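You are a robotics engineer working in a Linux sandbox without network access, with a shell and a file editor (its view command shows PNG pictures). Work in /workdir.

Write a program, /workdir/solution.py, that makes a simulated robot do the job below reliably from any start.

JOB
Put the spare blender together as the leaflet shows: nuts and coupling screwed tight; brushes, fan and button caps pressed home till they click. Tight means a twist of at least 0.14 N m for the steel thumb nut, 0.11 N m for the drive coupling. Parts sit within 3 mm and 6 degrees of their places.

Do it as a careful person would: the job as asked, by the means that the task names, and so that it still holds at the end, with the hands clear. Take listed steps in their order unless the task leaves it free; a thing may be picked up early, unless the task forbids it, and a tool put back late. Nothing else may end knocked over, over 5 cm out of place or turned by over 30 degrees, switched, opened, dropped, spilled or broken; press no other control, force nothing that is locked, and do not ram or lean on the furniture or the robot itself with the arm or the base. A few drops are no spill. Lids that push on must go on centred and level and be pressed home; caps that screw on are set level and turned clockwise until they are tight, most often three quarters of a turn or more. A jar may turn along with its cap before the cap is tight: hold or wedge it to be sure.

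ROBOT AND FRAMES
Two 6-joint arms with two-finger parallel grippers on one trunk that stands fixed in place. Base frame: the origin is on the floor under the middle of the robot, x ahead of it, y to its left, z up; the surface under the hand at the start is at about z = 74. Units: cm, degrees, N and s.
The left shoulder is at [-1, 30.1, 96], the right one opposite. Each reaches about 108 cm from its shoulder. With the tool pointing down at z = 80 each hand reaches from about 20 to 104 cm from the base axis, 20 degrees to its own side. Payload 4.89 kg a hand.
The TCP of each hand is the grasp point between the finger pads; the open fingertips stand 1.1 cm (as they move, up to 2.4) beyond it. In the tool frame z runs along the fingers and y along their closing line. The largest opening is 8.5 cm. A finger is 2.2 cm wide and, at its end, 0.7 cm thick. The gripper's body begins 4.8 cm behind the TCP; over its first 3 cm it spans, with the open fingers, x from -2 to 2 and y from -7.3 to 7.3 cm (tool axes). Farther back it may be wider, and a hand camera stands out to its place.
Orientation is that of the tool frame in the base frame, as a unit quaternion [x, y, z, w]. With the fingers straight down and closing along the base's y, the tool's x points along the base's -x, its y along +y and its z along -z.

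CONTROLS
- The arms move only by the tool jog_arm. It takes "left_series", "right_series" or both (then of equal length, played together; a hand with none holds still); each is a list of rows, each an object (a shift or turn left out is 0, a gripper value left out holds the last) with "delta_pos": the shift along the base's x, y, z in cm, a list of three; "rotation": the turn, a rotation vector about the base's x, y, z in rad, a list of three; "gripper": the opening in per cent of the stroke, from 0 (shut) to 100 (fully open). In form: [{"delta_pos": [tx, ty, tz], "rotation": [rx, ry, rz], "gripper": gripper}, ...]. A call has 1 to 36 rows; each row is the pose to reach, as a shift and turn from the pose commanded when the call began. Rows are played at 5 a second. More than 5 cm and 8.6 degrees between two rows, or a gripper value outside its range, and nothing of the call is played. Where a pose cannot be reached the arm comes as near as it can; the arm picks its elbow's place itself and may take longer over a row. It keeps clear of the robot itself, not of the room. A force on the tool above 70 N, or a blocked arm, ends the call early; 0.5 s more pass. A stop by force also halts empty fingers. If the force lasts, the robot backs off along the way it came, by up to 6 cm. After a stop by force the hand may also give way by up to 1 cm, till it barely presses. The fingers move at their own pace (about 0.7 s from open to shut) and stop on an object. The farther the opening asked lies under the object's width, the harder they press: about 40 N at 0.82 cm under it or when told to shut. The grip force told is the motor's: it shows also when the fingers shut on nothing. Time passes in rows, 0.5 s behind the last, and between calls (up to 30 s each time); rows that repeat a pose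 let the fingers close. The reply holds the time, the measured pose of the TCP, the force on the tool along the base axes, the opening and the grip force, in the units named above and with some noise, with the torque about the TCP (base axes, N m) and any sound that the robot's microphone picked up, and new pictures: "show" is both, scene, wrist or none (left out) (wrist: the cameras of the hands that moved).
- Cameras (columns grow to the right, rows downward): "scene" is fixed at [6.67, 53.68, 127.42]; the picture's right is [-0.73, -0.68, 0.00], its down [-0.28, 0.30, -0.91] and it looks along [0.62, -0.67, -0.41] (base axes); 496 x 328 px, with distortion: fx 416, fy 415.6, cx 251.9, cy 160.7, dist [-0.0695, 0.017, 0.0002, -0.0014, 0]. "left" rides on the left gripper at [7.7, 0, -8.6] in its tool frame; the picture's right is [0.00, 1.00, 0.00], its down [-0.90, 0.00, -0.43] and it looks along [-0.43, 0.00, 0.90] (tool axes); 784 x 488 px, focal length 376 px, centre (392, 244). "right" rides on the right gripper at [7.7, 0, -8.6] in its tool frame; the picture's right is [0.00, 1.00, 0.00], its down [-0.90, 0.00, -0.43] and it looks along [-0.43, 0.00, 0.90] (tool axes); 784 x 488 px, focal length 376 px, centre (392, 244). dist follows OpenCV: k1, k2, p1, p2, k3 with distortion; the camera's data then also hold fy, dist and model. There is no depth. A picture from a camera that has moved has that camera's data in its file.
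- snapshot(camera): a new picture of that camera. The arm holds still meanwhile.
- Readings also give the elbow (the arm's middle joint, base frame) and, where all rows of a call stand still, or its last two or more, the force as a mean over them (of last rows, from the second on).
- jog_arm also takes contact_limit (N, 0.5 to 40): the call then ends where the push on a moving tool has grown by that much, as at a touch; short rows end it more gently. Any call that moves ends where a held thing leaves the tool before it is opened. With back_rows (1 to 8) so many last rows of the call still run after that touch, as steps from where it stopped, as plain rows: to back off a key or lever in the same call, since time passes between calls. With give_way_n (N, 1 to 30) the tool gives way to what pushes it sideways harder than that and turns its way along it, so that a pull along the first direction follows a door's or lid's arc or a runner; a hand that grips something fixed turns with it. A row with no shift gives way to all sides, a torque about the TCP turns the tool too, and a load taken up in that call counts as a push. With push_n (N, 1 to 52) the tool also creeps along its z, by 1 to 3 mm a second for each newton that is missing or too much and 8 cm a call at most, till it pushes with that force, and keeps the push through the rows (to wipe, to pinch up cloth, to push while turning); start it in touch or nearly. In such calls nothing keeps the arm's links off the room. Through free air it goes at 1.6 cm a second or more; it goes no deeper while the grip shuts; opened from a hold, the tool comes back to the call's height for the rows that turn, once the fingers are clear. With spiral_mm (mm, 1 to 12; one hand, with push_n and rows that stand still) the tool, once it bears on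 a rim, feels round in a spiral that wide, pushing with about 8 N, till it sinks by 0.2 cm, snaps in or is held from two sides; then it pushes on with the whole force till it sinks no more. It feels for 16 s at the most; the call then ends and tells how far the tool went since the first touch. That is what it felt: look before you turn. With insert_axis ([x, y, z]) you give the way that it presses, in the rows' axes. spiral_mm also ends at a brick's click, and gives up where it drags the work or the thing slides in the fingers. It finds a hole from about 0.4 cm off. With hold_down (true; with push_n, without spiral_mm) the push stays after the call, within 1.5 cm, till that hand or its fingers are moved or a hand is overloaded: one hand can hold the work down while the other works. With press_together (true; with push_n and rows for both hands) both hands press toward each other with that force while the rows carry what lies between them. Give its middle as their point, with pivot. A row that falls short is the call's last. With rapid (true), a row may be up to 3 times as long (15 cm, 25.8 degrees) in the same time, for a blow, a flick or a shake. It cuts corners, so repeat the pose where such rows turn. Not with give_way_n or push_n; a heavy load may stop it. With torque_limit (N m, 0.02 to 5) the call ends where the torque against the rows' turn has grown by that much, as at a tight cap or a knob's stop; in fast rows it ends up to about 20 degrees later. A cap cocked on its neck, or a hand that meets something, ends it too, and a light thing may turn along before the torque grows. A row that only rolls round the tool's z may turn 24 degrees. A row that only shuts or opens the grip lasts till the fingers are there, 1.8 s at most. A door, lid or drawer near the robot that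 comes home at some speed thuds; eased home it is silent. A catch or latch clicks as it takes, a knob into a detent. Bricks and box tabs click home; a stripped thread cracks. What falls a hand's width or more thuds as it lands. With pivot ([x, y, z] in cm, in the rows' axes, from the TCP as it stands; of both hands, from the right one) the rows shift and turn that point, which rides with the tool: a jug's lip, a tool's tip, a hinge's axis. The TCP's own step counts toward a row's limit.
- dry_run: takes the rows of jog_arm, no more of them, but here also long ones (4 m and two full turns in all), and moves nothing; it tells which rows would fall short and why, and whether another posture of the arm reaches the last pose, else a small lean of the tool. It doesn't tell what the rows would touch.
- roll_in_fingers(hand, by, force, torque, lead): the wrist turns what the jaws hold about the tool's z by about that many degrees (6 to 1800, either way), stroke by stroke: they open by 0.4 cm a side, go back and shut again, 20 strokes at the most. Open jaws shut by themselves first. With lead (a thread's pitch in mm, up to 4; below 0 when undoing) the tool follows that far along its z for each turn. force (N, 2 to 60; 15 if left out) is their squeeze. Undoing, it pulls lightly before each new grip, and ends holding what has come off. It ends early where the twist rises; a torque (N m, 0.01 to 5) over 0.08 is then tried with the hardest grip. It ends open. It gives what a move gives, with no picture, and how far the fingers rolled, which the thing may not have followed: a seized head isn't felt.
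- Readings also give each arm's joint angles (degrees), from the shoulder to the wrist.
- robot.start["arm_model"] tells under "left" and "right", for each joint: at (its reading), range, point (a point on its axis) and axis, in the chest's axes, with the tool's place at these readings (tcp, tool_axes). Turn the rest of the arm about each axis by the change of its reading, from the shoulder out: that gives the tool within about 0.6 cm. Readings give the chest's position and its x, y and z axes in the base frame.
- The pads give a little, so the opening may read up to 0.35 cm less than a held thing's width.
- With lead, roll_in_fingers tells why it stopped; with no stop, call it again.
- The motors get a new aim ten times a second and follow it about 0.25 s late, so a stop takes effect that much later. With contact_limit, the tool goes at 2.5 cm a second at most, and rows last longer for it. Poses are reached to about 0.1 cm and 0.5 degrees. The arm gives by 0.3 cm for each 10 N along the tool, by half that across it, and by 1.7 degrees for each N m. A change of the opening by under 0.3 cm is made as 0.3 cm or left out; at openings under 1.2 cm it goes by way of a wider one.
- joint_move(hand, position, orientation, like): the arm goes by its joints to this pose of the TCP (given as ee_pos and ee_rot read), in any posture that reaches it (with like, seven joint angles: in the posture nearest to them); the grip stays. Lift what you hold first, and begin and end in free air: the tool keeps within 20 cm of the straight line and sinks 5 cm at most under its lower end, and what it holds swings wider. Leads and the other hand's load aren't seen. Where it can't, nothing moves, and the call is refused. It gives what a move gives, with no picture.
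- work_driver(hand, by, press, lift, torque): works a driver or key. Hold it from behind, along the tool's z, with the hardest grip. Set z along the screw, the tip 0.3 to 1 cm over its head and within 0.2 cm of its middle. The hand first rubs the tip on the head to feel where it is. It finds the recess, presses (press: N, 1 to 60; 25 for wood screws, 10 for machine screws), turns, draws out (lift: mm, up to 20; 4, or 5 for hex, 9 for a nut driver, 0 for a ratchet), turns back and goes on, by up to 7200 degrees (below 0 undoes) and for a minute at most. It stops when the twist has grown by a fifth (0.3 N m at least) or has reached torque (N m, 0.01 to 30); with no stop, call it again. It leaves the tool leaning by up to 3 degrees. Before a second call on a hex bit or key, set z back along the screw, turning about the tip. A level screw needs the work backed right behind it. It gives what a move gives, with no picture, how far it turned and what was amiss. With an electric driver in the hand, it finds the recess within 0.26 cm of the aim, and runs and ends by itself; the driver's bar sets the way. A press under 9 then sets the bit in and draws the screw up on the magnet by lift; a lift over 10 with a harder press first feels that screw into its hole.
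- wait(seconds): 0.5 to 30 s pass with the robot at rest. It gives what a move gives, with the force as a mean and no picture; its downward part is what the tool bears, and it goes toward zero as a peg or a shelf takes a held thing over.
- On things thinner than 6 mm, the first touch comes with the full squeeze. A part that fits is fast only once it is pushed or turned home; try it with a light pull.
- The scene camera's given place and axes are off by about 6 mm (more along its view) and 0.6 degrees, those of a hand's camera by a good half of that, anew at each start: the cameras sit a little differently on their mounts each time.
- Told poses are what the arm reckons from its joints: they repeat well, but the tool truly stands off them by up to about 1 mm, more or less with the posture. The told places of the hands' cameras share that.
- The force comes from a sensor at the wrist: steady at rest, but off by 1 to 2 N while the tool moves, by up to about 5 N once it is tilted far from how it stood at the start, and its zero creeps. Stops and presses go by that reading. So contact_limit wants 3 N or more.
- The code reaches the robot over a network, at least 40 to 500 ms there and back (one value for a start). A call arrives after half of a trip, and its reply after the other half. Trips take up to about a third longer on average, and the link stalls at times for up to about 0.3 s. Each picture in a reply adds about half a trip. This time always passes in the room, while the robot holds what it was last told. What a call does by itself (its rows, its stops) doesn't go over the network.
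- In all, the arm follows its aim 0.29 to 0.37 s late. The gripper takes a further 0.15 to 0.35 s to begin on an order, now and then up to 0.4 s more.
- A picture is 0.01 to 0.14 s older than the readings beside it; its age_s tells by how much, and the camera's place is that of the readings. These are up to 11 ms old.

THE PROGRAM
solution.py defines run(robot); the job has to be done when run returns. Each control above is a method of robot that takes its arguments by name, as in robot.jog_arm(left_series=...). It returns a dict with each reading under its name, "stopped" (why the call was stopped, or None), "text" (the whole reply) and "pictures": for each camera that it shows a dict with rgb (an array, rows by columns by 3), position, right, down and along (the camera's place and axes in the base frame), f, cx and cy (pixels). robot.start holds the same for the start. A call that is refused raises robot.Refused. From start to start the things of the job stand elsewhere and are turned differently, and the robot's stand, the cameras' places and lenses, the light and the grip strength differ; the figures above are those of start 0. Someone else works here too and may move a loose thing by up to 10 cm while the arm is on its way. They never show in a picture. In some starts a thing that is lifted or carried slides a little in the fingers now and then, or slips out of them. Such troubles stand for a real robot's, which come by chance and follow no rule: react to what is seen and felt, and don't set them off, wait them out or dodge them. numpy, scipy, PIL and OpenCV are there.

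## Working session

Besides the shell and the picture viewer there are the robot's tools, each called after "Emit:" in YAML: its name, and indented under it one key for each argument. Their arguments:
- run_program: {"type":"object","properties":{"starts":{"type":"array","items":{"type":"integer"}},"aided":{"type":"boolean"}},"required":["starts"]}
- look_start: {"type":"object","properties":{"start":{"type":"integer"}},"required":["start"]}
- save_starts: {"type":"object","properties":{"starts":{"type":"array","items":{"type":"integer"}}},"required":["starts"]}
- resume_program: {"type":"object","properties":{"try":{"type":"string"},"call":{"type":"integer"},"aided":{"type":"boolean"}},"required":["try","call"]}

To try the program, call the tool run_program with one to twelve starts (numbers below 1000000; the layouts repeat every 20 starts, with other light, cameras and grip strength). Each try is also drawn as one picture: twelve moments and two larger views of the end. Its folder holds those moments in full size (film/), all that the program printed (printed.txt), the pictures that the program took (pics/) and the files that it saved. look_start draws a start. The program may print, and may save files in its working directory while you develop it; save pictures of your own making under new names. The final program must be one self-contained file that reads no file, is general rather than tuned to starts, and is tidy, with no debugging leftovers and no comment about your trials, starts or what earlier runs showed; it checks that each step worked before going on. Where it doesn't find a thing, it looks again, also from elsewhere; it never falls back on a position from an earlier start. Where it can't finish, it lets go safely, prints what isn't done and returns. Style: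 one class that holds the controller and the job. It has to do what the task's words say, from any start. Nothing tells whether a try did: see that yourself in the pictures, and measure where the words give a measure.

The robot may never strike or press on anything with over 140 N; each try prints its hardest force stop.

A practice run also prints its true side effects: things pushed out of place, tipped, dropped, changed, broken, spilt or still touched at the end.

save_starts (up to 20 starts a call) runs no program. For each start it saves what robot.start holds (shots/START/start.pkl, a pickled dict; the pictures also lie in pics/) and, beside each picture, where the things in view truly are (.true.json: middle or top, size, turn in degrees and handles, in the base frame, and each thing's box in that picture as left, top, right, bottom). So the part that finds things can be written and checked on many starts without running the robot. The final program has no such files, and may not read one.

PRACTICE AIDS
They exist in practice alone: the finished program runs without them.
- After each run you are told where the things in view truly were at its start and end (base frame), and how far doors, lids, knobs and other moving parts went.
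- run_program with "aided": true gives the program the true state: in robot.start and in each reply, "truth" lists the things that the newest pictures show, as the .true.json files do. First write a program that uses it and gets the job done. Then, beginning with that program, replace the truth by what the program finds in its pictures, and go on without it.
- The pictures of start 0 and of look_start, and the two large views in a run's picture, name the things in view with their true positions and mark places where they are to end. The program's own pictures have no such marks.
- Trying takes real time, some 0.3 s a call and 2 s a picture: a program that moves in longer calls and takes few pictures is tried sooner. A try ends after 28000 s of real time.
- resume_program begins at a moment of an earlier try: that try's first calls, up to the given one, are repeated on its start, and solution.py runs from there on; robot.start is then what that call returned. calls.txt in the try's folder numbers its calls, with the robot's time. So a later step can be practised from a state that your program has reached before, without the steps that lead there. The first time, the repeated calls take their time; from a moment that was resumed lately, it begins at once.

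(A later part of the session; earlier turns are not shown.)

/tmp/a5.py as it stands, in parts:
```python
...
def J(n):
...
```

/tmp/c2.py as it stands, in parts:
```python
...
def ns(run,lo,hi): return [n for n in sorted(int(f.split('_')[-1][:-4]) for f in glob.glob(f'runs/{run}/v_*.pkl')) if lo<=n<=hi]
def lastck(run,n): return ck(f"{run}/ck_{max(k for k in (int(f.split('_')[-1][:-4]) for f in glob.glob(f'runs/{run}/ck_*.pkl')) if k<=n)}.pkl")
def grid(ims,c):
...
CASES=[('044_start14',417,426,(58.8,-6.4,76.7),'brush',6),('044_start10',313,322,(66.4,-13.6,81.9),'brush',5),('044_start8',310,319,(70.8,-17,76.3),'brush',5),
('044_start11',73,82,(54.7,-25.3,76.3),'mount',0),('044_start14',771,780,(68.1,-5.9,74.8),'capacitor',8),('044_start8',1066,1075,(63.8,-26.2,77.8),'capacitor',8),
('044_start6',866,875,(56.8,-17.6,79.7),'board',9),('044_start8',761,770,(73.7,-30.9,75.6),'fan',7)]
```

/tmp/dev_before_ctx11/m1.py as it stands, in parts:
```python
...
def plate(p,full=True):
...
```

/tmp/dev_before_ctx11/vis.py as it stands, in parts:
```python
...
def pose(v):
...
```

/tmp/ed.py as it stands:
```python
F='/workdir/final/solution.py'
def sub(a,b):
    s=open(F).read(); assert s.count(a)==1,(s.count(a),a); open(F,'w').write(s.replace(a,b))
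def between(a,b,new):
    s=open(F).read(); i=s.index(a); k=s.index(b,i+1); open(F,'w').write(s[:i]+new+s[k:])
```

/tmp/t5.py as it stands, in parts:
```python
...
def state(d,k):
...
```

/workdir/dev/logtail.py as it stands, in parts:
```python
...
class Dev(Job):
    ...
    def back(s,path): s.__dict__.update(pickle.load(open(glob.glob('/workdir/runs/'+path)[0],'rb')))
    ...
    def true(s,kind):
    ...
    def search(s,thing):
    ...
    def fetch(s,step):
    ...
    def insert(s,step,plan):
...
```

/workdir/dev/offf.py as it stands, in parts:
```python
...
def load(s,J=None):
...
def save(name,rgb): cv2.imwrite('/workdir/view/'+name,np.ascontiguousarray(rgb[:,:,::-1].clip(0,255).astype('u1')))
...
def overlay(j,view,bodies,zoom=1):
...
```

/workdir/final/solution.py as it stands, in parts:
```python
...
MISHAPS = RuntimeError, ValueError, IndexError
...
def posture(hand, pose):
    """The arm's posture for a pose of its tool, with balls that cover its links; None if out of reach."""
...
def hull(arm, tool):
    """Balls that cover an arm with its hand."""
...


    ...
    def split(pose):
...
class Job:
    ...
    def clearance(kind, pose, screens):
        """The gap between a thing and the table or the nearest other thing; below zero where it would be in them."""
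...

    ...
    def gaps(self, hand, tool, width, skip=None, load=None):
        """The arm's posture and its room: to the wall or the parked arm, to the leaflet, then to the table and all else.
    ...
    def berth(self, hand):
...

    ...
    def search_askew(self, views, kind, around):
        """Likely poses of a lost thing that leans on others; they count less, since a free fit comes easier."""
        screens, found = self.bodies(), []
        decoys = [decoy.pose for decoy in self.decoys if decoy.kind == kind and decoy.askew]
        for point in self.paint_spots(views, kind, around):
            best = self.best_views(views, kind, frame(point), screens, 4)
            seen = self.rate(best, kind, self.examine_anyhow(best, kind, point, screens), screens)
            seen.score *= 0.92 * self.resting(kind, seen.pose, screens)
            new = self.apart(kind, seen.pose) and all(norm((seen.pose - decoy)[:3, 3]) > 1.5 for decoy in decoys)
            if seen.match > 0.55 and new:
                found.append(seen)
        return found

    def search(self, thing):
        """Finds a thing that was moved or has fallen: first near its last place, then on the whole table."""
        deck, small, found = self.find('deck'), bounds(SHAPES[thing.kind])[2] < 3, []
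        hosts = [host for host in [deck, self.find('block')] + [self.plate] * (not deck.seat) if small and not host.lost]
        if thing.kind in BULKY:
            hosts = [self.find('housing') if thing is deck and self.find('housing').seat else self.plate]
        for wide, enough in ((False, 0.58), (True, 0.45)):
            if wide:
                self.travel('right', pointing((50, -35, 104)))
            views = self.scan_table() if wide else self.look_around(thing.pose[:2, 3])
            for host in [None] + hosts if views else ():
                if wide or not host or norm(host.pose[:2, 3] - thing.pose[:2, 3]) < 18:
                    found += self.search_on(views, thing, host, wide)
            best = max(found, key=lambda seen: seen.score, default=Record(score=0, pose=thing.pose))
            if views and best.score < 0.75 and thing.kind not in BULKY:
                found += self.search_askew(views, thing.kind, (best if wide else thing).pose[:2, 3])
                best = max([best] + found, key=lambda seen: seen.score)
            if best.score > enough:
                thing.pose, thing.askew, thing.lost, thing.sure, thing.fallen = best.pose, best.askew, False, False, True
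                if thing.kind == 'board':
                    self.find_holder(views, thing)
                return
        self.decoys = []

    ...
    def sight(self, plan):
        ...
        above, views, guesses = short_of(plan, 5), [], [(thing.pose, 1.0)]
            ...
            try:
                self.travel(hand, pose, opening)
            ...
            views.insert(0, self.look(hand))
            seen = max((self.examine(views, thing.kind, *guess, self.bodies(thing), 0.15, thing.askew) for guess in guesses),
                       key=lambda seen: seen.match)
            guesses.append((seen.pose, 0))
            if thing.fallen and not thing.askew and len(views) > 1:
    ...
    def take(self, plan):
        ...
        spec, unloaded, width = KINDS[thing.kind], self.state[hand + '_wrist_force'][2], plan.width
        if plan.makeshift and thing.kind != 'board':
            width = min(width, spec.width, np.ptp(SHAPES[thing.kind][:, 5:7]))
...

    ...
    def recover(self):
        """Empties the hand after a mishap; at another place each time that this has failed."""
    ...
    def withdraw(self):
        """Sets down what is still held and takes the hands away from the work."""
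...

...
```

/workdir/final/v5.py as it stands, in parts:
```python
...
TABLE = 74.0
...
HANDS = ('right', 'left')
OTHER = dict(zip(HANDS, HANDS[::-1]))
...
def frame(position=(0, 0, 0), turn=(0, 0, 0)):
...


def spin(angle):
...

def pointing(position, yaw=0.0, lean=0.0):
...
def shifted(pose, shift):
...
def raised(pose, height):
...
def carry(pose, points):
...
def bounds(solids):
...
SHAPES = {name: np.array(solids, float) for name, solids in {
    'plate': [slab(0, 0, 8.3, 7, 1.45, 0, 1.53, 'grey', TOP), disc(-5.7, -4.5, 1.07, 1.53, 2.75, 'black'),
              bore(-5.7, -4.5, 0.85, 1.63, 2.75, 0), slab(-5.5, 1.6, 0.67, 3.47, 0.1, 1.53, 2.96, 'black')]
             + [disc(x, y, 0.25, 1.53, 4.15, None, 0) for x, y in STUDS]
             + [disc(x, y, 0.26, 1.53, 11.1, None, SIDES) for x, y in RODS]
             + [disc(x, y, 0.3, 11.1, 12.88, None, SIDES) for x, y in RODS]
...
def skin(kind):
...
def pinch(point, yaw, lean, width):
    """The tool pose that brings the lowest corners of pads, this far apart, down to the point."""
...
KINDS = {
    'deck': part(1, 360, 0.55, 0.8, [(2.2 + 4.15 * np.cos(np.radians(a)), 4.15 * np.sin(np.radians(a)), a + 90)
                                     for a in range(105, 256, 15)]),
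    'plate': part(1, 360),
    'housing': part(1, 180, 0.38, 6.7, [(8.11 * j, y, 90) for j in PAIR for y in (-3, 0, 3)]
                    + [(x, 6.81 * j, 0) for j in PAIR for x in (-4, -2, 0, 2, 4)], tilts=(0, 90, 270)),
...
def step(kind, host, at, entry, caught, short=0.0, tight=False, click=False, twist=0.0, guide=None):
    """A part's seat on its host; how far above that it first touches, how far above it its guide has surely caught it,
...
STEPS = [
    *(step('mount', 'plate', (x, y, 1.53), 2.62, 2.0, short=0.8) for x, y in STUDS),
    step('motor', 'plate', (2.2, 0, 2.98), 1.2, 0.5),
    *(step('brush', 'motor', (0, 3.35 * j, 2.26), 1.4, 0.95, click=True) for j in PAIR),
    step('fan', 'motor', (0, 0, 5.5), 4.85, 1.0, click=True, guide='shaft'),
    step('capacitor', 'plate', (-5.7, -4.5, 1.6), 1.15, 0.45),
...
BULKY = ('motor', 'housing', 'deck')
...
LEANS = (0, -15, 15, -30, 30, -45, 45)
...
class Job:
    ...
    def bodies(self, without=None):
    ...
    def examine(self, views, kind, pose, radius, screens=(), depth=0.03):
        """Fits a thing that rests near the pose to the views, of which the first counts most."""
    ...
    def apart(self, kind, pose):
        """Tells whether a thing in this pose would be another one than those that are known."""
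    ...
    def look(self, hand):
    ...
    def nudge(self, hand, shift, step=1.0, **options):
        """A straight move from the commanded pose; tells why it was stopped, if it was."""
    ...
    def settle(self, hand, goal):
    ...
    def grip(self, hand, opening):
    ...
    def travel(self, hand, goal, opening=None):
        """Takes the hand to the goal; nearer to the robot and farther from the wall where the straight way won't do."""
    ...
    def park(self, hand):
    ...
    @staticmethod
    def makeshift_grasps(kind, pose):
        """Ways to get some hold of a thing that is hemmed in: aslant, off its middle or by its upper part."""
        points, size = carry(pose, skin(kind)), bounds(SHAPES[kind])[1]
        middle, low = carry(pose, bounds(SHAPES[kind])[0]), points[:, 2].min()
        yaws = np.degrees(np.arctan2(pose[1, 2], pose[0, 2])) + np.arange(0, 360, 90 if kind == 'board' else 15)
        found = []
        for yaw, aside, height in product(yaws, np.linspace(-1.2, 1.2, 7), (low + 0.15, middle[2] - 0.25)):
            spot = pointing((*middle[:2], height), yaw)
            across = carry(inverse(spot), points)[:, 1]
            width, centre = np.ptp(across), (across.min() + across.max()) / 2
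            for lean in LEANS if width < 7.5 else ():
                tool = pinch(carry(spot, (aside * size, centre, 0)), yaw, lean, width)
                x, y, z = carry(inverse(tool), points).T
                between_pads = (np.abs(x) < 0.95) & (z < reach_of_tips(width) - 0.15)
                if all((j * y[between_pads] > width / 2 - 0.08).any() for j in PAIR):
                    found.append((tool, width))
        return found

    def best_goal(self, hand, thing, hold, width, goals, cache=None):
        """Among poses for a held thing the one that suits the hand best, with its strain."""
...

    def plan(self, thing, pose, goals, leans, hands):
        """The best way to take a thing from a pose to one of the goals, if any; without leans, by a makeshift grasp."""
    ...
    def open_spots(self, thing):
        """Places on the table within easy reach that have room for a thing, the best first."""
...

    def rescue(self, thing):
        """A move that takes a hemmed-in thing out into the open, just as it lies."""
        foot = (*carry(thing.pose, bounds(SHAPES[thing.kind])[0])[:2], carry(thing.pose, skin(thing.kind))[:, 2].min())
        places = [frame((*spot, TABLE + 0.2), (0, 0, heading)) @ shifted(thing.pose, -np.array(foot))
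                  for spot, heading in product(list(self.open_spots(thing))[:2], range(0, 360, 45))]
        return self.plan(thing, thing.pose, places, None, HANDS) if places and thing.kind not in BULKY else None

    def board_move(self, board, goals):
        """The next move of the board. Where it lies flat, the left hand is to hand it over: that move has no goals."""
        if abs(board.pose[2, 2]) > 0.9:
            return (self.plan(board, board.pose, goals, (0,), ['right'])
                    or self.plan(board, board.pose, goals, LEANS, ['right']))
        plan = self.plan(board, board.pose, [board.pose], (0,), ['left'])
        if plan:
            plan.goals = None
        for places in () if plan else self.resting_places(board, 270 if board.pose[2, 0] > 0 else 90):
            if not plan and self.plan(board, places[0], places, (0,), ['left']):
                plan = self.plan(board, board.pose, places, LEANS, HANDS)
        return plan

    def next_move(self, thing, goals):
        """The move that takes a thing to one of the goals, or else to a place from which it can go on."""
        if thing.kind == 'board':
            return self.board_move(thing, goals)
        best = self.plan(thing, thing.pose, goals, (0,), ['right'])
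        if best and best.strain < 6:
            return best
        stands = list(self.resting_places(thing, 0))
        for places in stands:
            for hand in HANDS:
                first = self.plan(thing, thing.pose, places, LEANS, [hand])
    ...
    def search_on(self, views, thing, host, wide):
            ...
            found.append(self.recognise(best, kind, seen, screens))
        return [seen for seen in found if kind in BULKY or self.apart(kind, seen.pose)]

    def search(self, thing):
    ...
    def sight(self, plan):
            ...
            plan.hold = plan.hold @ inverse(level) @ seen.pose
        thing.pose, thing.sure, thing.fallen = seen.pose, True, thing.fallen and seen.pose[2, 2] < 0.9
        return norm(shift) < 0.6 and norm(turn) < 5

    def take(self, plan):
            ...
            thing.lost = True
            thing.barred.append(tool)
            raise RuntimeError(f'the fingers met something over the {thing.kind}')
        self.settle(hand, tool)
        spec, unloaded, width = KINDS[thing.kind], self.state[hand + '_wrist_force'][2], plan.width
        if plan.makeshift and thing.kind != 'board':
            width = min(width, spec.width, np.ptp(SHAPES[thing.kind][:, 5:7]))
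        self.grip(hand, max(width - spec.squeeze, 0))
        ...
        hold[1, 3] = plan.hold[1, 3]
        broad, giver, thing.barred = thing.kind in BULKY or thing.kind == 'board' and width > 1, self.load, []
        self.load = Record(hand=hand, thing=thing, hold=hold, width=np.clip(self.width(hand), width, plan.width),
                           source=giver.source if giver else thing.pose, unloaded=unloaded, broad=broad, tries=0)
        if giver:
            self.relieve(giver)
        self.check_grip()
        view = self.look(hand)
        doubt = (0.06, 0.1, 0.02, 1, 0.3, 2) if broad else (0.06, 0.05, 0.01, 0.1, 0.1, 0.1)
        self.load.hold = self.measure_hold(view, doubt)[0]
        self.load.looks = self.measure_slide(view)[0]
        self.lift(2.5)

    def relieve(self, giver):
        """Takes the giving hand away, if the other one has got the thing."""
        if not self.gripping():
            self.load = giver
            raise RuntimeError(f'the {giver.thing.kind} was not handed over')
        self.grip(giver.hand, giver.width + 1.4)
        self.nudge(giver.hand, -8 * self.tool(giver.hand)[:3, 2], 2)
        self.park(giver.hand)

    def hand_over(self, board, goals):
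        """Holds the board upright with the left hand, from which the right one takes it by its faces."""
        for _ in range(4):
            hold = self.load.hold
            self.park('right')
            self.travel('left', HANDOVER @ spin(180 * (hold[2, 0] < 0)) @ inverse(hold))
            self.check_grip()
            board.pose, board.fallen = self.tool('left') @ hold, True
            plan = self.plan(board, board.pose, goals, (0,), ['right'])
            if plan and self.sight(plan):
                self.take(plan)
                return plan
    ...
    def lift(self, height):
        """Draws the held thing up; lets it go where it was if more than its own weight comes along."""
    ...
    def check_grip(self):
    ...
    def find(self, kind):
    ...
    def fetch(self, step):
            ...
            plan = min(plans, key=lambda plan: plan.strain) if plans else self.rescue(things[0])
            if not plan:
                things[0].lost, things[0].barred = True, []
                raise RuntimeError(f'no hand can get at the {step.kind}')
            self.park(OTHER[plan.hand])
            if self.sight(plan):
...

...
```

```bash
cd /workdir; cat > /tmp/e1.py <<'E'
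exec(open('/tmp/ed.py').read())
sub("seen.score *= 0.92 * self.resting","seen.score *= 0.9 * self.resting")
sub("""            if best.score > enough:
""","""            if best.score > enough and (wide or not best.askew):
""")
sub("""        return [seen for seen in found if kind in BULKY or self.apart(kind, seen.pose)]
""","""        found = [seen for seen in found if not host or kind != 'fan' or abs(seen.pose[2, 2]) > 0.9]
        return [seen for seen in found if kind in BULKY or self.apart(kind, seen.pose)]
""")
sub("""            seen = max((self.examine(views, thing.kind, *guess, self.bodies(thing), 0.15, thing.askew) for guess in guesses),
                       key=lambda seen: seen.match)
""","""            fits = [self.examine(views, thing.kind, *guess, self.bodies(thing), 0.15, thing.askew) for guess in guesses]
            seen = max(fits, key=lambda seen: seen.match)
""")
sub("""        thing.pose, thing.sure, thing.fallen = seen.pose, True, thing.fallen and seen.pose[2, 2] < 0.9
""","""        thing.pose, thing.sure, thing.fallen = seen.pose, True, thing.askew or thing.fallen and seen.pose[2, 2] < 0.9
""")
# makeshift grasps: the width is that of what lies between the pads
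between("""        points, size = carry(pose, skin(kind)), bounds(SHAPES[kind])[1]
""","""    def best_goal""",'''        points, size = carry(pose, skin(kind)), bounds(SHAPES[kind])[1]
        middle, axis = carry(pose, bounds(SHAPES[kind])[0]), pose[:, 0 if kind == 'board' and abs(pose[2, 0]) < 0.9 else 2]
        yaws = np.degrees(np.arctan2(axis[1], axis[0])) + np.arange(0, 360, 90 if kind == 'board' else 15)
        heights = points[:, 2].min() + 0.15, max(middle[2] - 0.25, points[:, 2].max() - 2)
        found = []
        for yaw, aside, height, lean in product(yaws, np.linspace(-1.2, 1.2, 7), heights, LEANS):
            spot = pointing((*middle[:2], height), yaw) @ frame((aside * size, 0, 0))
            x, y, z = carry(inverse(pinch(spot[:3, 3], yaw, lean, 1)), points).T
            met, firmly = ((np.abs(x) < 1.3 - margin) & (z < 2.63 - margin) for margin in (0, 0.35))
            if firmly.any() and np.ptp(y[met]) < min(np.ptp(y[firmly]) + 0.1, 7.5):
                width, centre = np.ptp(y[met]), (y[met].min() + y[met].max()) / 2
                if width > (0.15 if kind == 'board' else 0.8 * min(KINDS[kind].width, np.ptp(SHAPES[kind][:, 5:7]))):
                    found.append((pinch(carry(spot, (0, centre, 0)), yaw, lean, width), width))
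        return found

''')
between("""    def rescue(self, thing):""","""    def board_move""",'''    def rescue(self, thing):
        """A move that takes a hemmed-in or leaning thing out into the open, just as it lies."""
        foot = (*carry(thing.pose, bounds(SHAPES[thing.kind])[0])[:2], carry(thing.pose, skin(thing.kind))[:, 2].min())
        places = [frame((*spot, TABLE + 0.2), (0, 0, heading)) @ shifted(thing.pose, -np.array(foot))
                  for spot, heading in product(list(self.open_spots(thing))[:2], range(0, 360, 45))]
        if not places or thing.kind in BULKY:
            return None
        regular = thing.kind != 'board' and self.plan(thing, thing.pose, places, LEANS, HANDS)
        return regular or self.plan(thing, thing.pose, places, None, HANDS)

    def drag_way(self, thing):
        """The hand, its pose on top of a thing and the shift that best draw it towards more room; None if there is none."""
        points, screens, options = carry(thing.pose, skin(thing.kind)), self.bodies(thing), []
        top = points[points[:, 2] > points[:, 2].max() - 0.05].mean(0)
        tall = np.vstack([carry(other.pose, skin(other.kind)) for other in self.things if other is not thing])
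        tall = tall[tall[:, 2] > top[2] - 0.5, :2]
        tools = [(hand, pinch(top, yaw, lean, 0)) for hand, yaw, lean in product(HANDS, range(0, 360, 20), (0, -15, 15))]
        tools = sorted(((self.strain(hand, tool, 0, thing), hand, tool) for hand, tool in tools), key=lambda way: way[0])
        for way in (spin(heading)[:3, 0] for heading in range(0, 360, 20)):
            for far in (0.7, 1.4, 2.1, 2.8):
                if self.clearance(thing.kind, shifted(thing.pose, far * way + (0, 0, 0.35)), screens) < 0:
                    break
                room = min(norm(tall - (top + far * way)[:2], axis=1).min(), 5)
                options.append((far + room + 2 * abs(way @ thing.pose[:3, 2]), far * way))
        for (_, shift), (strain, hand, tool) in product(sorted(options, key=lambda way: -way[0]), tools[:12]):
            if np.isfinite(strain) and np.isfinite(self.strain(hand, shifted(tool, shift), 0, thing)):
                return hand, tool, shift
        return None

''')
sub("""        if thing.kind == 'board':
            return self.board_move(thing, goals)
        best = self.plan(thing, thing.pose, goals, (0,), ['right'])
""","""        if thing.kind == 'board':
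            return None if thing.askew else self.board_move(thing, goals)
        best = not thing.askew and self.plan(thing, thing.pose, goals, (0,), ['right'])
""")
sub("""        broad, giver, thing.barred = thing.kind in BULKY or thing.kind == 'board' and width > 1, self.load, []
""","""        broad, giver = thing.kind in BULKY or thing.kind == 'board' and width > 1, self.load
""")
sub("""        if giver:
            self.relieve(giver)
        self.check_grip()
        view = self.look(hand)
""","""        thing.barred.append(tool)
        if giver:
            self.relieve(giver)
        self.check_grip()
        view = self.look(hand)
""")
sub("""        self.lift(2.5)

""","""        self.lift(2.5)
        thing.barred, thing.askew = [], False

    def drag(self, thing):
        \"\"\"Draws a thing that can't be taken a little aside under the shut fingertips, which also feel if it is there.\"\"\"
        way, touched = thing.kind not in BULKY and self.drag_way(thing), False
        if way:
            hand, tool, shift = way
            self.park(OTHER[hand])
            self.grip(hand, 0)
            self.travel(hand, raised(tool, 2))
            self.settle(hand, raised(tool, 1))
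            touched = self.nudge(hand, (0, 0, -1.7), 0.2, contact_limit=4)
            if touched:
                self.nudge(hand, (0, 0, -0.15))
                self.nudge(hand, shift, 0.3, contact_limit=10)
            self.nudge(hand, (0, 0, 3))
        if not touched and thing.fallen:
            self.decoys.append(Record(**vars(thing)))
        thing.lost, thing.barred = True, []

""")
sub("""            if not plan:
                things[0].lost, things[0].barred = True, []
                raise RuntimeError(f'no hand can get at the {step.kind}')
""","""            if not plan or len(plan.thing.barred) > 3:
                self.drag(plan.thing if plan else things[0])
                raise RuntimeError(f'no hand can get at the {step.kind}')
""")
E
python3 /tmp/e1.py; cat > /tmp/c9.py <<'E'
exec(open('/tmp/c2.py').read())
MORE=[('044_start15',444,453,(55.6,-35,74.7),'fan',7),('044_start6',592,601,(77,-21.6,74.7),'fan',7),('044_start7',547,556,(46.4,-18.3,74.7),'fan',7),('044_start6',476,485,(64.8,-2.7,75.4),'brush',6)]
for i in map(int,sys.argv[1:]):
    run,lo,hi,p,k,n=(CASES+MORE)[i]; j=J('c%d'%i); t=next(t for t in j.things if t.kind==k and t.fallen); st=STEPS[n]
    seat_=raised(j.find(st.host).pose@st.seat,st.short); goals=[seat_@spin(y) for y in range(0,360,KINDS[k].period or 12)]
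    print('==',i,k,t.askew); 
    d=j.drag_way(t); print('  drag',d and (d[0],d[1][:3,2],d[2]))
    for _ in range(4):
        t0=time.time(); p=j.next_move(t,goals) or j.rescue(t)
        if not p: print('  none'); break
        tool=t.pose@inverse(p.hold)
        print('  %s %.1f %s w%.2f tool z'%(p.hand,p.strain,'makeshift'*p.makeshift,p.width),tool[:3,2],'->',p.goal[:3,3],p.goal[:3,2],'final' if p.goals is goals else '','%.0fs'%(time.time()-t0),flush=True)
        if p.goals is goals or not p.goals or t.askew: break
        t.pose=p.goal
E
(python3 /tmp/c9.py 0 1 2 3 4 5 > /tmp/o1.txt 2>&1 &  python3 /tmp/c9.py 6 7 8 9 11 > /tmp/o2.txt 2>&1; wait); cat /tmp/o1.txt /tmp/o2.txt | sed 's/array//g; s/  */ /g' | cut -c1-230
```

```text
== 0 brush False
 drag ('right', ([ 0.26, 0. , -0.97]), ([0.49, 2.76, 0. ]))
 right 49.0 w2.98 tool z [-0.26 0.01 -0.97] -> [ 42.95 -23.05 74.68] [0.71 0.71 0. ] 2s
 right 21.4 w1.36 tool z [-0.5 -0.5 -0.71] -> [58.63 -7.97 75.22] [0. 0. 1.] 5s
 right 7.8 w1.36 tool z [ 0. 0. -1.] -> [ 61.19 -25.39 79.24] [0. 0. 1.] final 5s
== 1 brush True
 drag ('right', ([-0.13, -0.22, -0.97]), ([0.49, 2.76, 0. ]))
 right 15.5 w1.36 tool z [-0.04 -0.11 -0.99] -> [63.75 1.91 75.23] [0. 0. 1.] 10s
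== 2 brush False
 drag ('right', ([-0.2 , -0.17, -0.97]), ([-0.49, 2.76, 0. ]))
 none
== 3 mount False
 drag ('right', ([ 0.13, -0.22, -0.97]), ([2.14, 1.8 , 0. ]))
 none
== 4 capacitor False
 drag None
 right 2.1 makeshift w3.51 tool z [ 0.02 0.26 -0.97] -> [ 43.66 -23.44 74.97] [-0.42 0.91 0. ] 37s
 right 9.2 w1.58 tool z [ 0.3 -0.64 -0.71] -> [ 43. -23. 74.] [0. 0. 1.] 1s
 right 2.8 w1.58 tool z [ 0. 0. -1.] -> [ 53.26 -26.61 75.6 ] [0. 0. 1.] final 0s
== 5 capacitor True
 drag None
 right 1.9 makeshift w1.55 tool z [ 0.22 0.14 -0.97] -> [ 53.34 -28.32 74.6 ] [ 0.29 -0.43 0.86] 24s
== 6 board True
 drag ('right', ([-0.24, -0.09, -0.97]), ([1.97, 0.72, 0. ]))
 right 1.3 makeshift w0.59 tool z [ 0.23 0.13 -0.97] -> [51.77 4.09 74.45] [-0.28 0.33 0.9 ] 1s
== 7 fan True
 drag ('right', ([-0., 0., -1.]), ([-0.49, -2.76, 0. ]))
 right 7.9 w5.40 tool z [ 0.03 0.11 -0.99] -> [ 85.7 -23. 74. ] [0. 0. 1.] 2s
== 8 fan False
 drag ('right', ([ 0.04, -0.25, -0.97]), ([-1.4 , 2.42, 0. ]))
 right 49.8 w5.40 tool z [-0.71 -0. -0.71] -> [ 51.33 -32. 76.7 ] [1. 0. 0.] 1s
 right 9.1 w5.40 tool z [-0.71 0. -0.71] -> [ 51. -31. 74.] [0. 0. 1.] 1s
 right 2.2 w5.40 tool z [ 0. 0. -1.] -> [ 66.13 -16.95 82.48] [0. 0. 1.] final 0s
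== 9 fan False
 drag ('right', ([ 0., -0., -1.]), ([ 2.63, -0.96, 0. ]))
 right 90.4 w5.40 tool z [ 0. -0. -1.] -> [ 40. -20. 75.35] [ 0. 0. -1.] 16s
 right 47.9 w5.40 tool z [-0.47 0.53 -0.71] -> [ 40. -20.68 76.7 ] [0. 1. 0.] 1s
 right 8.5 w5.40 tool z [-0. -0.71 -0.71] -> [ 40. -20. 74.] [0. 0. 1.] 0s
 right 1.9 w5.40 tool z [ 0. -0. -1.] -> [ 61.14 -21.84 82.48] [0. 0. 1.] final 0s
== 11 brush False
 drag ('right', ([ 0., -0., -1.]), ([2.63, 0.96, 0. ]))
 right 52.3 w1.36 tool z [-0.5 0. -0.87] -> [67.95 1.05 74.68] [ 0.71 -0.71 0. ] 4s
 right 33.0 w1.36 tool z [-0.5 0.5 -0.71] -> [58.7 -3.09 75.22] [0. 0. 1.] 2s
 right 7.8 w1.36 tool z [ 0. -0. -1.] -> [ 61.15 -25.19 79.24] [0. 0. 1.] final 4s
```

```bash
cd /workdir; cat > /tmp/e1.py <<'E'
exec(open('/tmp/ed.py').read())
sub("product(HANDS, range(0, 360, 20), (0, -15, 15))]","product(HANDS, range(0, 360, 20), LEANS)]")
sub("if plan.makeshift and thing.kind != 'board':","if plan.makeshift and (thing.kind != 'board' or width < 1):")
E
python3 /tmp/e1.py; cat > dev/x31.py <<'E'

CASES=[(14,417),(10,313),(8,310),(11,73),(8,1066),(6,866),(8,761),(15,444),(6,476),(7,1205),(6,1955)]
def run(robot):
    best=None
    for s,n in CASES:
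        d='/workdir/runs/044_start%d/'%s
        c=min(k for k in (int(f.split('_')[-1][:-4]) for f in glob.glob(d+'ck_*.pkl')) if k>=n)
        t=float([l for l in open(d+'calls.txt') if l.split()[0]==str(c)][0].split()[1])
        if best is None or abs(t-robot.start['time'])<best[0]: best=abs(t-robot.start['time']),s,c
    print('case',best); j=Dev(robot); j.back('044_start%d/ck_%d.pkl'%best[1:])
    for t in j.things: t.askew=False
    j.decoys=[]; j.parked={hand: hull(posture(hand, j.berth(hand)), j.berth(hand)) for hand in HANDS}
    st=STEPS[j.k]
    for n in range(8):
        try: j.recover(); j.insert(st,j.fetch(st)); print('ok',n); break
        except MISHAPS as t: print('MISHAP',repr(t),'#%d'%j.n)
    j.withdraw()
    raise SystemError('practice build, not a solution')
E
cat final/solution.py dev/logtail.py dev/x31.py > solution.py; for c in "14 417" "10 313" "8 310" "11 73" "8 1066" "6 866" "8 761" "15 444" "6 476" "7 1205"; do set -- $c; k=$(ls runs/044_start$1 | grep ck_ | sed 's/ck_//; s/.pkl//' | sort -n | awk -v n=$2 '$1>=n{print $1; exit}'); echo $1 $(grep "^ *$k " runs/044_start$1/calls.txt); done
```

```text
14 418 754.6 s jog_arm
10 314 518.3 s jog_arm
8 311 601.0 s jog_arm
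11 74 112.9 s jog_arm
8 1067 2030.1 s jog_arm
6 867 1841.9 s jog_arm
8 762 1552.9 s jog_arm
15 445 750.0 s jog_arm
6 477 1018.1 s jog_arm
7 1206 2118.3 s jog_arm
```

Emit:
resume_program:
  try: "044_start11"
  call: 74
  aided: true

```text
start 11: the program crashed; ended at 754 s after 153 calls; force stops 1, the hardest at 70 N; side effects: none; picture: runs/045_start11/film.png
truly, at the start (base frame, cm): rubber mount middle [41.9, -1.5, 74.7], turned 113.0 degrees; rubber mount middle [68.6, -0.9, 74.7], turned 92.0 degrees; rubber mount middle [43.7, 6.1, 74.7], turned -1.0 degrees; rubber mount middle [52.4, 18.1, 74.7], turned 149.0 degrees; blender motor middle [70.1, -36.8, 79.1], turned -100.0 degrees; circuit board middle [73.9, -14.4, 77.0], turned -83.0 degrees; capacitor middle [67.5, -6.2, 75.6], turned -73.0 degrees; blender housing middle [78.2, 10.8, 78.6], turned -2.0 degrees; blender deck middle [72.5, -51.0, 75.1], turned -90.0 degrees; shaft seal middle [57.9, 7.6, 74.4], turned -126.0 degrees; carbon brush middle [37.1, -7.9, 74.7], turned -51.0 degrees; carbon brush middle [53.0, -11.0, 74.7], turned -117.0 degrees; cooling fan middle [72.5, -27.3, 74.7], turned -78.0 degrees; steel thumb nut middle [47.0, -10.6, 75.0], turned 35.0 degrees; steel thumb nut middle [44.7, -17.7, 75.0], turned -152.0 degrees; drive coupling middle [46.4, -28.2, 75.0], turned -27.0 degrees
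truly, at the end (base frame, cm): rubber mount middle [54.9, -26.6, 76.3], turned 118.0 degrees; rubber mount middle [68.6, -0.9, 74.7], turned 92.0 degrees; rubber mount middle [43.7, 6.1, 74.7], turned -1.0 degrees; rubber mount middle [52.4, 18.1, 74.7], turned 149.0 degrees; blender motor middle [70.1, -36.8, 79.1], turned -100.0 degrees; circuit board middle [73.9, -14.4, 77.0], turned -83.0 degrees; capacitor middle [67.5, -6.2, 75.6], turned -73.0 degrees; blender housing middle [78.2, 10.8, 78.6], turned -2.0 degrees; blender deck middle [72.5, -51.0, 75.1], turned -90.0 degrees; shaft seal middle [57.9, 7.6, 74.4], turned -126.0 degrees; carbon brush middle [37.1, -7.9, 74.7], turned -51.0 degrees; carbon brush middle [53.0, -11.0, 74.7], turned -117.0 degrees; cooling fan middle [72.5, -27.3, 74.7], turned -78.0 degrees; steel thumb nut middle [47.0, -10.6, 75.0], turned 35.0 degrees; steel thumb nut middle [44.7, -17.7, 75.0], turned -152.0 degrees; drive coupling middle [46.4, -28.2, 75.0], turned -27.0 degrees
case (0.0, 11, 74)
MISHAP RuntimeError('the mount is not where it was') #86
MISHAP RuntimeError('the right hand was stopped on its way') #103
MISHAP RuntimeError('the fingers met something over the mount') #111
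MISHAP RuntimeError('the fingers met something over the mount') #132
MISHAP RuntimeError('the fingers met something over the mount') #171
MISHAP RuntimeError('the fingers met something over the mount') #196
MISHAP RuntimeError('no hand can get at the mount') #214
MISHAP RuntimeError('the mount is not where it was') #226
Traceback (most recent call last):
  File "solution.py", line 1966, in run
    raise SystemError('practice build, not a solution')
SystemError: practice build, not a solution
```

Emit:
resume_program:
  try: "044_start8"
  call: 311
  aided: true

```text
start 8: the program crashed; ended at 1053 s after 106 calls; force stops 0; side effects: none; picture: runs/046_start8/film.png
truly, at the start (base frame, cm): rubber mount middle [57.3, -13.1, 74.7], turned -143.0 degrees; rubber mount middle [82.4, -17.6, 74.7], turned 33.0 degrees; rubber mount middle [52.5, -6.7, 74.7], turned 133.0 degrees; rubber mount middle [80.3, -28.5, 74.7], turned 120.0 degrees; blender motor middle [66.6, -37.8, 79.1], turned -23.0 degrees; circuit board middle [84.2, -10.0, 77.0], turned -98.0 degrees; capacitor middle [78.1, -3.0, 75.6], turned -108.0 degrees; blender housing middle [84.8, 9.4, 78.6], turned 113.0 degrees; blender deck middle [82.5, -51.0, 75.1], turned -90.0 degrees; shaft seal middle [66.1, 13.4, 74.4], turned 70.0 degrees; carbon brush middle [57.3, -29.7, 74.7], turned 165.0 degrees; carbon brush middle [63.7, -11.8, 74.7], turned -122.0 degrees; cooling fan middle [86.7, -26.0, 74.7], turned -16.0 degrees; steel thumb nut middle [68.6, -56.2, 75.0], turned -6.0 degrees; steel thumb nut middle [58.7, -47.4, 75.0], turned -113.0 degrees; drive coupling middle [49.9, -21.4, 75.0], turned 72.0 degrees
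truly, at the end (base frame, cm): rubber mount middle [68.5, -19.3, 76.3], turned 116.0 degrees; rubber mount middle [73.9, -24.7, 76.3], turned -69.0 degrees; rubber mount middle [68.5, -24.8, 76.3], turned 180.0 degrees; rubber mount middle [73.9, -19.3, 76.3], turned 163.0 degrees; blender motor middle [71.2, -22.0, 82.1], turned 90.0 degrees; circuit board middle [84.2, -10.0, 77.0], turned -98.0 degrees; capacitor middle [78.1, -3.0, 75.6], turned -108.0 degrees; blender housing middle [84.8, 9.4, 78.6], turned 113.0 degrees; blender deck middle [82.5, -51.0, 75.1], turned -90.0 degrees; shaft seal middle [66.1, 13.4, 74.4], turned 70.0 degrees; carbon brush middle [57.3, -29.7, 74.7], turned 165.0 degrees; carbon brush middle [72.0, -17.9, 76.3], turned 40.0 degrees; cooling fan middle [86.7, -26.0, 74.7], turned -16.0 degrees; steel thumb nut middle [68.6, -56.2, 75.0], turned -6.0 degrees; steel thumb nut middle [58.7, -47.4, 75.0], turned -113.0 degrees; drive coupling middle [49.9, -21.4, 75.0], turned 72.0 degrees
case (0.0, 8, 311)
MISHAP RuntimeError('no hand can get at the brush') #331
MISHAP RuntimeError('no hand can get at the brush') #351
MISHAP RuntimeError('no hand can get at the brush') #371
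MISHAP RuntimeError('the brush is not in the fingers') #386
MISHAP RuntimeError('no hand can get at the brush') #392
MISHAP RuntimeError('no hand can get at the brush') #400
MISHAP RuntimeError('no hand can get at the brush') #408
MISHAP RuntimeError('no hand can get at the brush') #416
Traceback (most recent call last):
  File "solution.py", line 1966, in run
    raise SystemError('practice build, not a solution')
SystemError: practice build, not a solution
```

Emit:
resume_program:
  try: "044_start15"
  call: 445
  aided: true

```text
start 15: the program crashed; ended at 946 s after 95 calls; force stops 0; side effects: none; picture: runs/047_start15/film.png
truly, at the start (base frame, cm): rubber mount middle [64.4, 12.0, 74.7], turned -100.0 degrees; rubber mount middle [60.4, 12.3, 74.7], turned -76.0 degrees; rubber mount middle [51.5, -13.4, 74.7], turned -3.0 degrees; rubber mount middle [47.2, 14.7, 74.7], turned 10.0 degrees; blender motor middle [55.6, -31.1, 79.2], turned -122.0 degrees; circuit board middle [82.7, -10.0, 77.0], turned -80.0 degrees; capacitor middle [75.3, -7.7, 75.6], turned 33.0 degrees; blender housing middle [76.9, 16.4, 78.6], turned -82.0 degrees; blender deck middle [76.2, -48.8, 75.1], turned 8.0 degrees; shaft seal middle [51.9, -0.5, 74.4], turned -58.0 degrees; carbon brush middle [43.0, 9.8, 74.7], turned -50.0 degrees; carbon brush middle [63.4, -30.9, 74.7], turned -100.0 degrees; cooling fan middle [71.2, -33.3, 74.7], turned -49.0 degrees; steel thumb nut middle [82.7, -35.2, 75.0], turned 153.0 degrees; steel thumb nut middle [79.6, -29.1, 75.0], turned -70.0 degrees; drive coupling middle [78.3, -22.9, 75.0], turned -23.0 degrees
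truly, at the end (base frame, cm): rubber mount middle [68.9, -14.2, 76.3], turned -116.0 degrees; rubber mount middle [68.9, -19.7, 76.3], turned -123.0 degrees; rubber mount middle [63.5, -19.7, 76.3], turned 45.0 degrees; rubber mount middle [63.5, -14.3, 76.3], turned -70.0 degrees; blender motor middle [66.2, -16.9, 82.1], turned -90.0 degrees; circuit board middle [82.7, -10.0, 77.0], turned -80.0 degrees; capacitor middle [75.3, -7.7, 75.6], turned 33.0 degrees; blender housing middle [76.9, 16.4, 78.6], turned -82.0 degrees; blender deck middle [76.2, -48.8, 75.1], turned 8.0 degrees; shaft seal middle [51.9, -0.5, 74.4], turned -58.0 degrees; carbon brush middle [66.2, -13.6, 80.8], turned 110.0 degrees; carbon brush middle [66.2, -20.2, 80.8], turned -4.0 degrees; cooling fan middle [66.2, -16.9, 83.3], turned -159.0 degrees; steel thumb nut middle [82.7, -35.2, 75.0], turned 153.0 degrees; steel thumb nut middle [79.6, -29.1, 75.0], turned -70.0 degrees; drive coupling middle [78.3, -22.9, 75.0], turned -23.0 degrees
case (0.0, 15, 445)
ok 0
Traceback (most recent call last):
  File "solution.py", line 1966, in run
    raise SystemError('practice build, not a solution')
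SystemError: practice build, not a solution
```

```bash
cd /workdir; wc -l final/solution.py solution.py; ls runs | tail -4; grep -v "checkpoint" runs/045_start11/log.txt | sed 's/  */ /g; s/\[ /[/g; s/ \]/]/g' | sed 's/), (\[68.6.*//' | cut -c1-190
```

```text
  1893 final/solution.py
  1966 solution.py
  3859 total
044_start8
045_start11
046_start8
047_start15
search mount False [54.54 -24.67 76.28] [0.27 -0.96 0.]
 TRUTH [([54.7, -25.3, 76.3], 90, 115.0
plan mount right 9.52 makeshift [39.34 -22.9 74.97] #82
!!!! RuntimeError('the mount is not where it was') #86 
search mount False [54.93 -26.93 76.42] [-0.47 0.88 -0.]
 TRUTH [([54.7, -26.4, 76.3], 90, 119.0
plan mount right 8.15 makeshift [38.8 -24.16 74.97] #94
seen [55.12 -26.16 76.49] [0.2 0.77 0.08] False
plan mount right 6.55 makeshift [39.67 -23.68 74.97] #98
seen [55.42 -26.24 76.28] [0.29 -0.07 -0.22] True
 #103 jog_arm stopped in row 2 (right hand): the force on the tool passed its limit at 70 N (the readings are from after the stop); the commanded pose is now the measured one
!!!! RuntimeError('the right hand was stopped on its way') #103 
plan mount right 5.90 makeshift [39.66 -23.71 74.98] #103
seen [55.24 -26.24 76.52] [-0.17 -0. 0.25] True
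 #110 jog_arm stopped in row 6 (right hand): touch
!!!! RuntimeError('the fingers met something over the mount') #111 
search mount False [55.45 -26.28 76.31] [-0.86 -0.51 0.]
 TRUTH [([54.9, -26.6, 76.3], 90, 120.0
plan mount right 8.18 makeshift [39.35 -24.09 74.97] #119
seen [55.51 -26.3 76.38] [0.06 -0.02 0.08] True
 #131 jog_arm stopped in row 6 (right hand): touch
!!!! RuntimeError('the fingers met something over the mount') #132 
search mount False [54.28 -26.97 76.32] [0.87 0.49 -0.]
 TRUTH [([54.9, -26.6, 76.3], 90, 120.0
plan mount right 14.78 makeshift [38.4 -23.84 74.97] #140
seen [54.58 -27.16 76.17] [0.3 -0.18 -0.15] False
plan mount right 13.27 makeshift [39.52 -23.05 74.97] #144
seen [54.27 -26.93 76.28] [-0.31 0.23 0.11] False
plan mount right 15.80 makeshift [38.34 -23.31 74.97] #148
seen [55.46 -26.97 76.17] [1.19 -0.04 -0.11] False
plan mount right 21.06 makeshift [38.81 -24.16 74.97] #152
seen [55.53 -26.32 76.29] [0.06 0.66 0.12] False
plan mount right 14.31 makeshift [39.59 -23.14 74.97] #156
seen [55.45 -26.04 76.22] [-0.08 0.28 -0.07] False
plan mount right 13.01 makeshift [39.46 -22.99 74.98] #160
seen [55.5 -26.33 76.3] [0.05 -0.29 0.08] False
plan mount right 14.29 makeshift [39.6 -23.15 74.98] #164
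seen [55.53 -26.33 76.26] [0.04 -0. -0.04] True
 #170 jog_arm stopped in row 6 (right hand): touch
!!!! RuntimeError('the fingers met something over the mount') #171 
search mount False [54.33 -27.05 76.28] [0.82 0.57 0.]
 TRUTH [([54.9, -26.6, 76.3], 90, 120.0
plan mount right 17.52 makeshift [39.12 -22.82 74.97] #179
seen [54.28 -26.95 76.31] [-0.05 0.09 0.03] False
plan mount right 18.15 makeshift [38.34 -23.31 74.97] #183
seen [54.31 -26.98 76.26] [0.03 -0.02 -0.06] True
 #195 jog_arm stopped in row 6 (right hand): touch
!!!! RuntimeError('the fingers met something over the mount') #196 
search mount False [55.5 -26.27 76.26] [-0.86 -0.52 -0.]
 TRUTH [([54.9, -26.6, 76.3], 90, 120.0
 grip 0.00 #205 p [60.32 -33.95 97.03] F [-0.4 0.1 -0.5] w 0.00 g 36.80
 #211 jog_arm stopped in row 9 (right hand): touch
!!!! RuntimeError('no hand can get at the mount') #214 
search mount False [54.47 -25.95 76.37] [0.57 -0.82 0.]
 TRUTH [([54.9, -26.6, 76.3], 90, 118.0
plan mount right 6.09 makeshift [39.12 -22.82 74.97] #222
!!!! RuntimeError('the mount is not where it was') #226 
```

```bash
cd /workdir; grep -v "checkpoint" runs/046_start8/log.txt | sed 's/  */ /g; s/\[ /[/g; s/ \]/]/g' | sed 's/(\[57.3, -29.7, 74.7\], 90, 165.0), //' | cut -c1-170; echo; grep -v "checkpoint" runs/047_start15/log.txt | sed 's/  */ /g; s/\[ /[/g; s/ \]/]/g' | cut -c1-150
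```

```text
search brush False [70.74 -18.44 76.22] [-0.01 1. -0.]
 TRUTH [([70.8, -17.0, 76.3], 90, 0.0)]
 grip 0.00 #320 p [77.14 -25.6 97.07] F [0.1 0.3 0.4] w 0.00 g 39.60
 #328 jog_arm stopped in row 8 (right hand): touch
!!!! RuntimeError('no hand can get at the brush') #331 
search brush False [71.21 -18.31 76.19] [-0.19 0.98 -0.]
 TRUTH [([71.0, -16.9, 76.3], 90, 10.0)]
 grip 0.00 #340 p [76.71 -25.42 97.] F [-0.6 0.8 0.] w 0.00 g 38.90
 #348 jog_arm stopped in row 8 (right hand): touch
!!!! RuntimeError('no hand can get at the brush') #351 
search brush False [71.86 -17.92 76.17] [-0.44 0.9 0.]
 TRUTH [([71.3, -16.7, 76.3], 90, 26.0)]
 grip 0.00 #360 p [77.24 -25.27 97.] F [-0.5 0.1 0.5] w 0.00 g 38.00
 #368 jog_arm stopped in row 8 (right hand): touch
!!!! RuntimeError('no hand can get at the brush') #371 
search brush False [72.97 -16.94 76.27] [-0.79 0.62 -0.]
 TRUTH [([71.9, -16.1, 76.3], 90, 53.0)]
plan brush right 7.60 makeshift [43.16 -21.82 74.86] #379
seen [72.98 -16.95 76.24] [0. -0.01 -0.03] True
 #386 jog_arm stopped in row 2 (right hand): the held thing left the tool; the commanded pose is now the measured one
 grip 0.36 #386 p [71.86 -14.17 78.5] F [0.8 -0.3 -0.6] w 0.28 g 0.00
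!!!! RuntimeError('the brush is not in the fingers') #386 
 grip 2.06 #387 p [71.87 -14.16 78.51] F [1.1 -0.5 -0.8] w 2.07 g 0.10
plan brush right 18.88 makeshift [43.16 -21.81 74.86] #388
seen [72.9 -19.08 76.27] [-0.08 -2.13 0.03] False
!!!! RuntimeError('no hand can get at the brush') #392 
search brush False [72.69 -19.16 76.27] [-0.53 0.85 -0.]
 TRUTH [([72.0, -17.9, 76.3], 86, 40.0)]
!!!! RuntimeError('no hand can get at the brush') #400 
search brush False [72.71 -19.13 76.28] [-0.54 0.84 -0.]
 TRUTH [([72.0, -17.9, 76.3], 86, 40.0)]
!!!! RuntimeError('no hand can get at the brush') #408 
search brush False [72.82 -19.08 76.26] [-0.58 0.81 -0.]
 TRUTH [([72.0, -17.9, 76.3], 86, 40.0)]
!!!! RuntimeError('no hand can get at the brush') #416 

search fan False [55.51 -34.99 75.35] [0. -0. -1.]
 TRUTH [([55.6, -35.0, 74.7], 179, -11.0)]
plan fan right 49.88 [51.33 -32. 76.7] #453
seen [55.54 -34.96 75.35] [0.03 0.03 0.] True
 grip 4.40 #470 p [56.16 -34.93 76.33] F [1.1 -0.2 0.] w 5.28 g 49.70
 #474 jog_arm stopped in row 8 (right hand): touch
 grip 6.10 #475 p [50.3 -31.88 77.35] F [-0.5 -0.4 -0.1] w 6.17 g 0.00
plan fan right 9.13 [51. -31. 74.] #476
seen [51.16 -31.25 76.7] [-0.16 0.75 -0.] False
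plan fan right 9.22 [51. -31. 74.] #480
seen [51.14 -31.28 76.7] [-0.03 -0.03 0.] True
 grip 4.40 #493 p [53.46 -31.27 77.52] F [1.5 -0.5 0.1] w 5.21 g 49.60
 #497 jog_arm stopped in row 8 (right hand): touch
 #498 jog_arm stopped in row 3 (right hand): touch
 grip 6.10 #499 p [50.35 -30.51 76.35] F [-0.4 -0.5 -0.2] w 6.08 g 0.00
plan fan right 2.18 [66.13 -16.95 82.48] #500
seen [50.99 -31.01 74.] [-0.01 -0.01 0.] True
 grip 4.40 #514 p [50.98 -31.01 76.13] F [0.3 0.2 0.5] w 5.35 g 43.70
hold [-0. 0. -0.] [-0. 0. -0.] True
 #522 jog_arm stopped in row 26 (right hand): touch
 #523 jog_arm stopped in row 3 (right hand): touch
enter True [66.15 -16.86 82.48] off [0.09 0.01 0.29]
 grip 6.10 #527 p [66.25 -16.94 84.9] F [0.3 -0.3 -0.2] w 6.12 g 0.10
 grip 1.20 #529 p [66.19 -17.01 87.64] F [0.3 -0.1 -0.6] w 1.20 g 0.00
 #530 jog_arm stopped in row 7 (right hand): touch
 #533 jog_arm heard: snap
placed fan [66.15 -16.86 82.48] True
 TRUTH [([66.2, -16.9, 83.3], 0, -159.0)]
```

```bash
cd /workdir; cat > /tmp/c3.py <<'E'
exec(open('/tmp/c2.py').read())
run='045_start11'; j=lastck(run,90); print(ns(run,70,135))
ims=[]
for n in (ns(run,83,86)[-1],ns(run,99,102)[-1],ns(run,104,108)[-1],ns(run,120,125)[-1]):
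    v=vw(j,run,n); ims.append(overlay(j,v,[(SHAPES['plate'],j.plate.pose)],1))
    w=pickle.load(open(f'runs/{run}/v_%03d.pkl'%n,'rb'))['width']
    print(n,v.tool[:3,3],v.tool[:3,2],w,[j.gaps('right',raised(v.tool,-d),w,next(t for t in j.things if t.fallen))[1][4:].min().round(2) for d in (0,1,2,3,4,5)])
save('m.png',grid(ims,2))
E
python3 /tmp/c3.py
cat > dev/x32.py <<'E'

def run(robot):
    j=Dev(robot); j.back('044_start8/ck_311.pkl')
    for t in j.things: t.askew=False
    j.decoys=[]; j.parked={hand: hull(posture(hand, j.berth(hand)), j.berth(hand)) for hand in HANDS}
    t=next(t for t in j.things if t.fallen); j.search(t)
    hand,tool,shift=j.drag_way(t); pts=carry(t.pose,skin(t.kind)); top=pts[pts[:,2]>pts[:,2].max()-0.05].mean(0)
    tool=min((pinch(top,y,0,0) for y in range(0,360,10)),key=lambda p:j.strain('right',p,0,t)); print(j.strain('right',tool,0,t),top,tool[:3,1],shift)
    def rep(tag): print(tag,j.tool('right')[:3,3],j.state['right_wrist_force'])
    j.grip(hand,0); j.travel(hand,raised(tool,2)); j.settle(hand,raised(tool,1)); rep('above')
    j.nudge(hand,(0,0,-1.7),0.2,contact_limit=4); rep('touch')
    j.nudge(hand,(0,0,-0.15)); rep('press'); j.look(hand); j.true('brush')
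    for _ in range(4): j.nudge(hand,shift/4,0.3); rep('drag'); j.look(hand); j.true('brush')
    j.nudge(hand,(0,0,3)); j.look(hand); j.true('brush')
    raise SystemError('practice build')
E
cat final/solution.py dev/logtail.py dev/x32.py > solution.py
```

```text
[76, 78, 80, 82, 84, 86, 88, 90, 92, 94, 96, 98, 100, 102, 105, 107, 113, 115, 117, 119, 121, 123, 134]
86 [ 54.46 -25.28  83.49] [ 0.71  0.01 -0.71] 2.2 [np.float64(0.09), np.float64(0.12), np.float64(0.15), np.float64(0.17), np.float64(0.14), np.float64(0.11)]
102 [ 54.61 -26.49  83.55] [ 0.48 -0.13 -0.87] 2.72 [np.float64(0.5), np.float64(0.5), np.float64(0.5), np.float64(0.5), np.float64(0.5), np.float64(0.29)]
107 [ 54.84 -26.5   83.19] [ 0.48 -0.15 -0.86] 2.72 [np.float64(0.54), np.float64(0.54), np.float64(0.54), np.float64(0.54), np.float64(0.54), np.float64(0.24)]
123 [ 54.57 -26.63  83.74] [ 0.48 -0.12 -0.87] 2.72 [np.float64(0.62), np.float64(0.62), np.float64(0.62), np.float64(0.62), np.float64(0.62), np.float64(0.46)]
```

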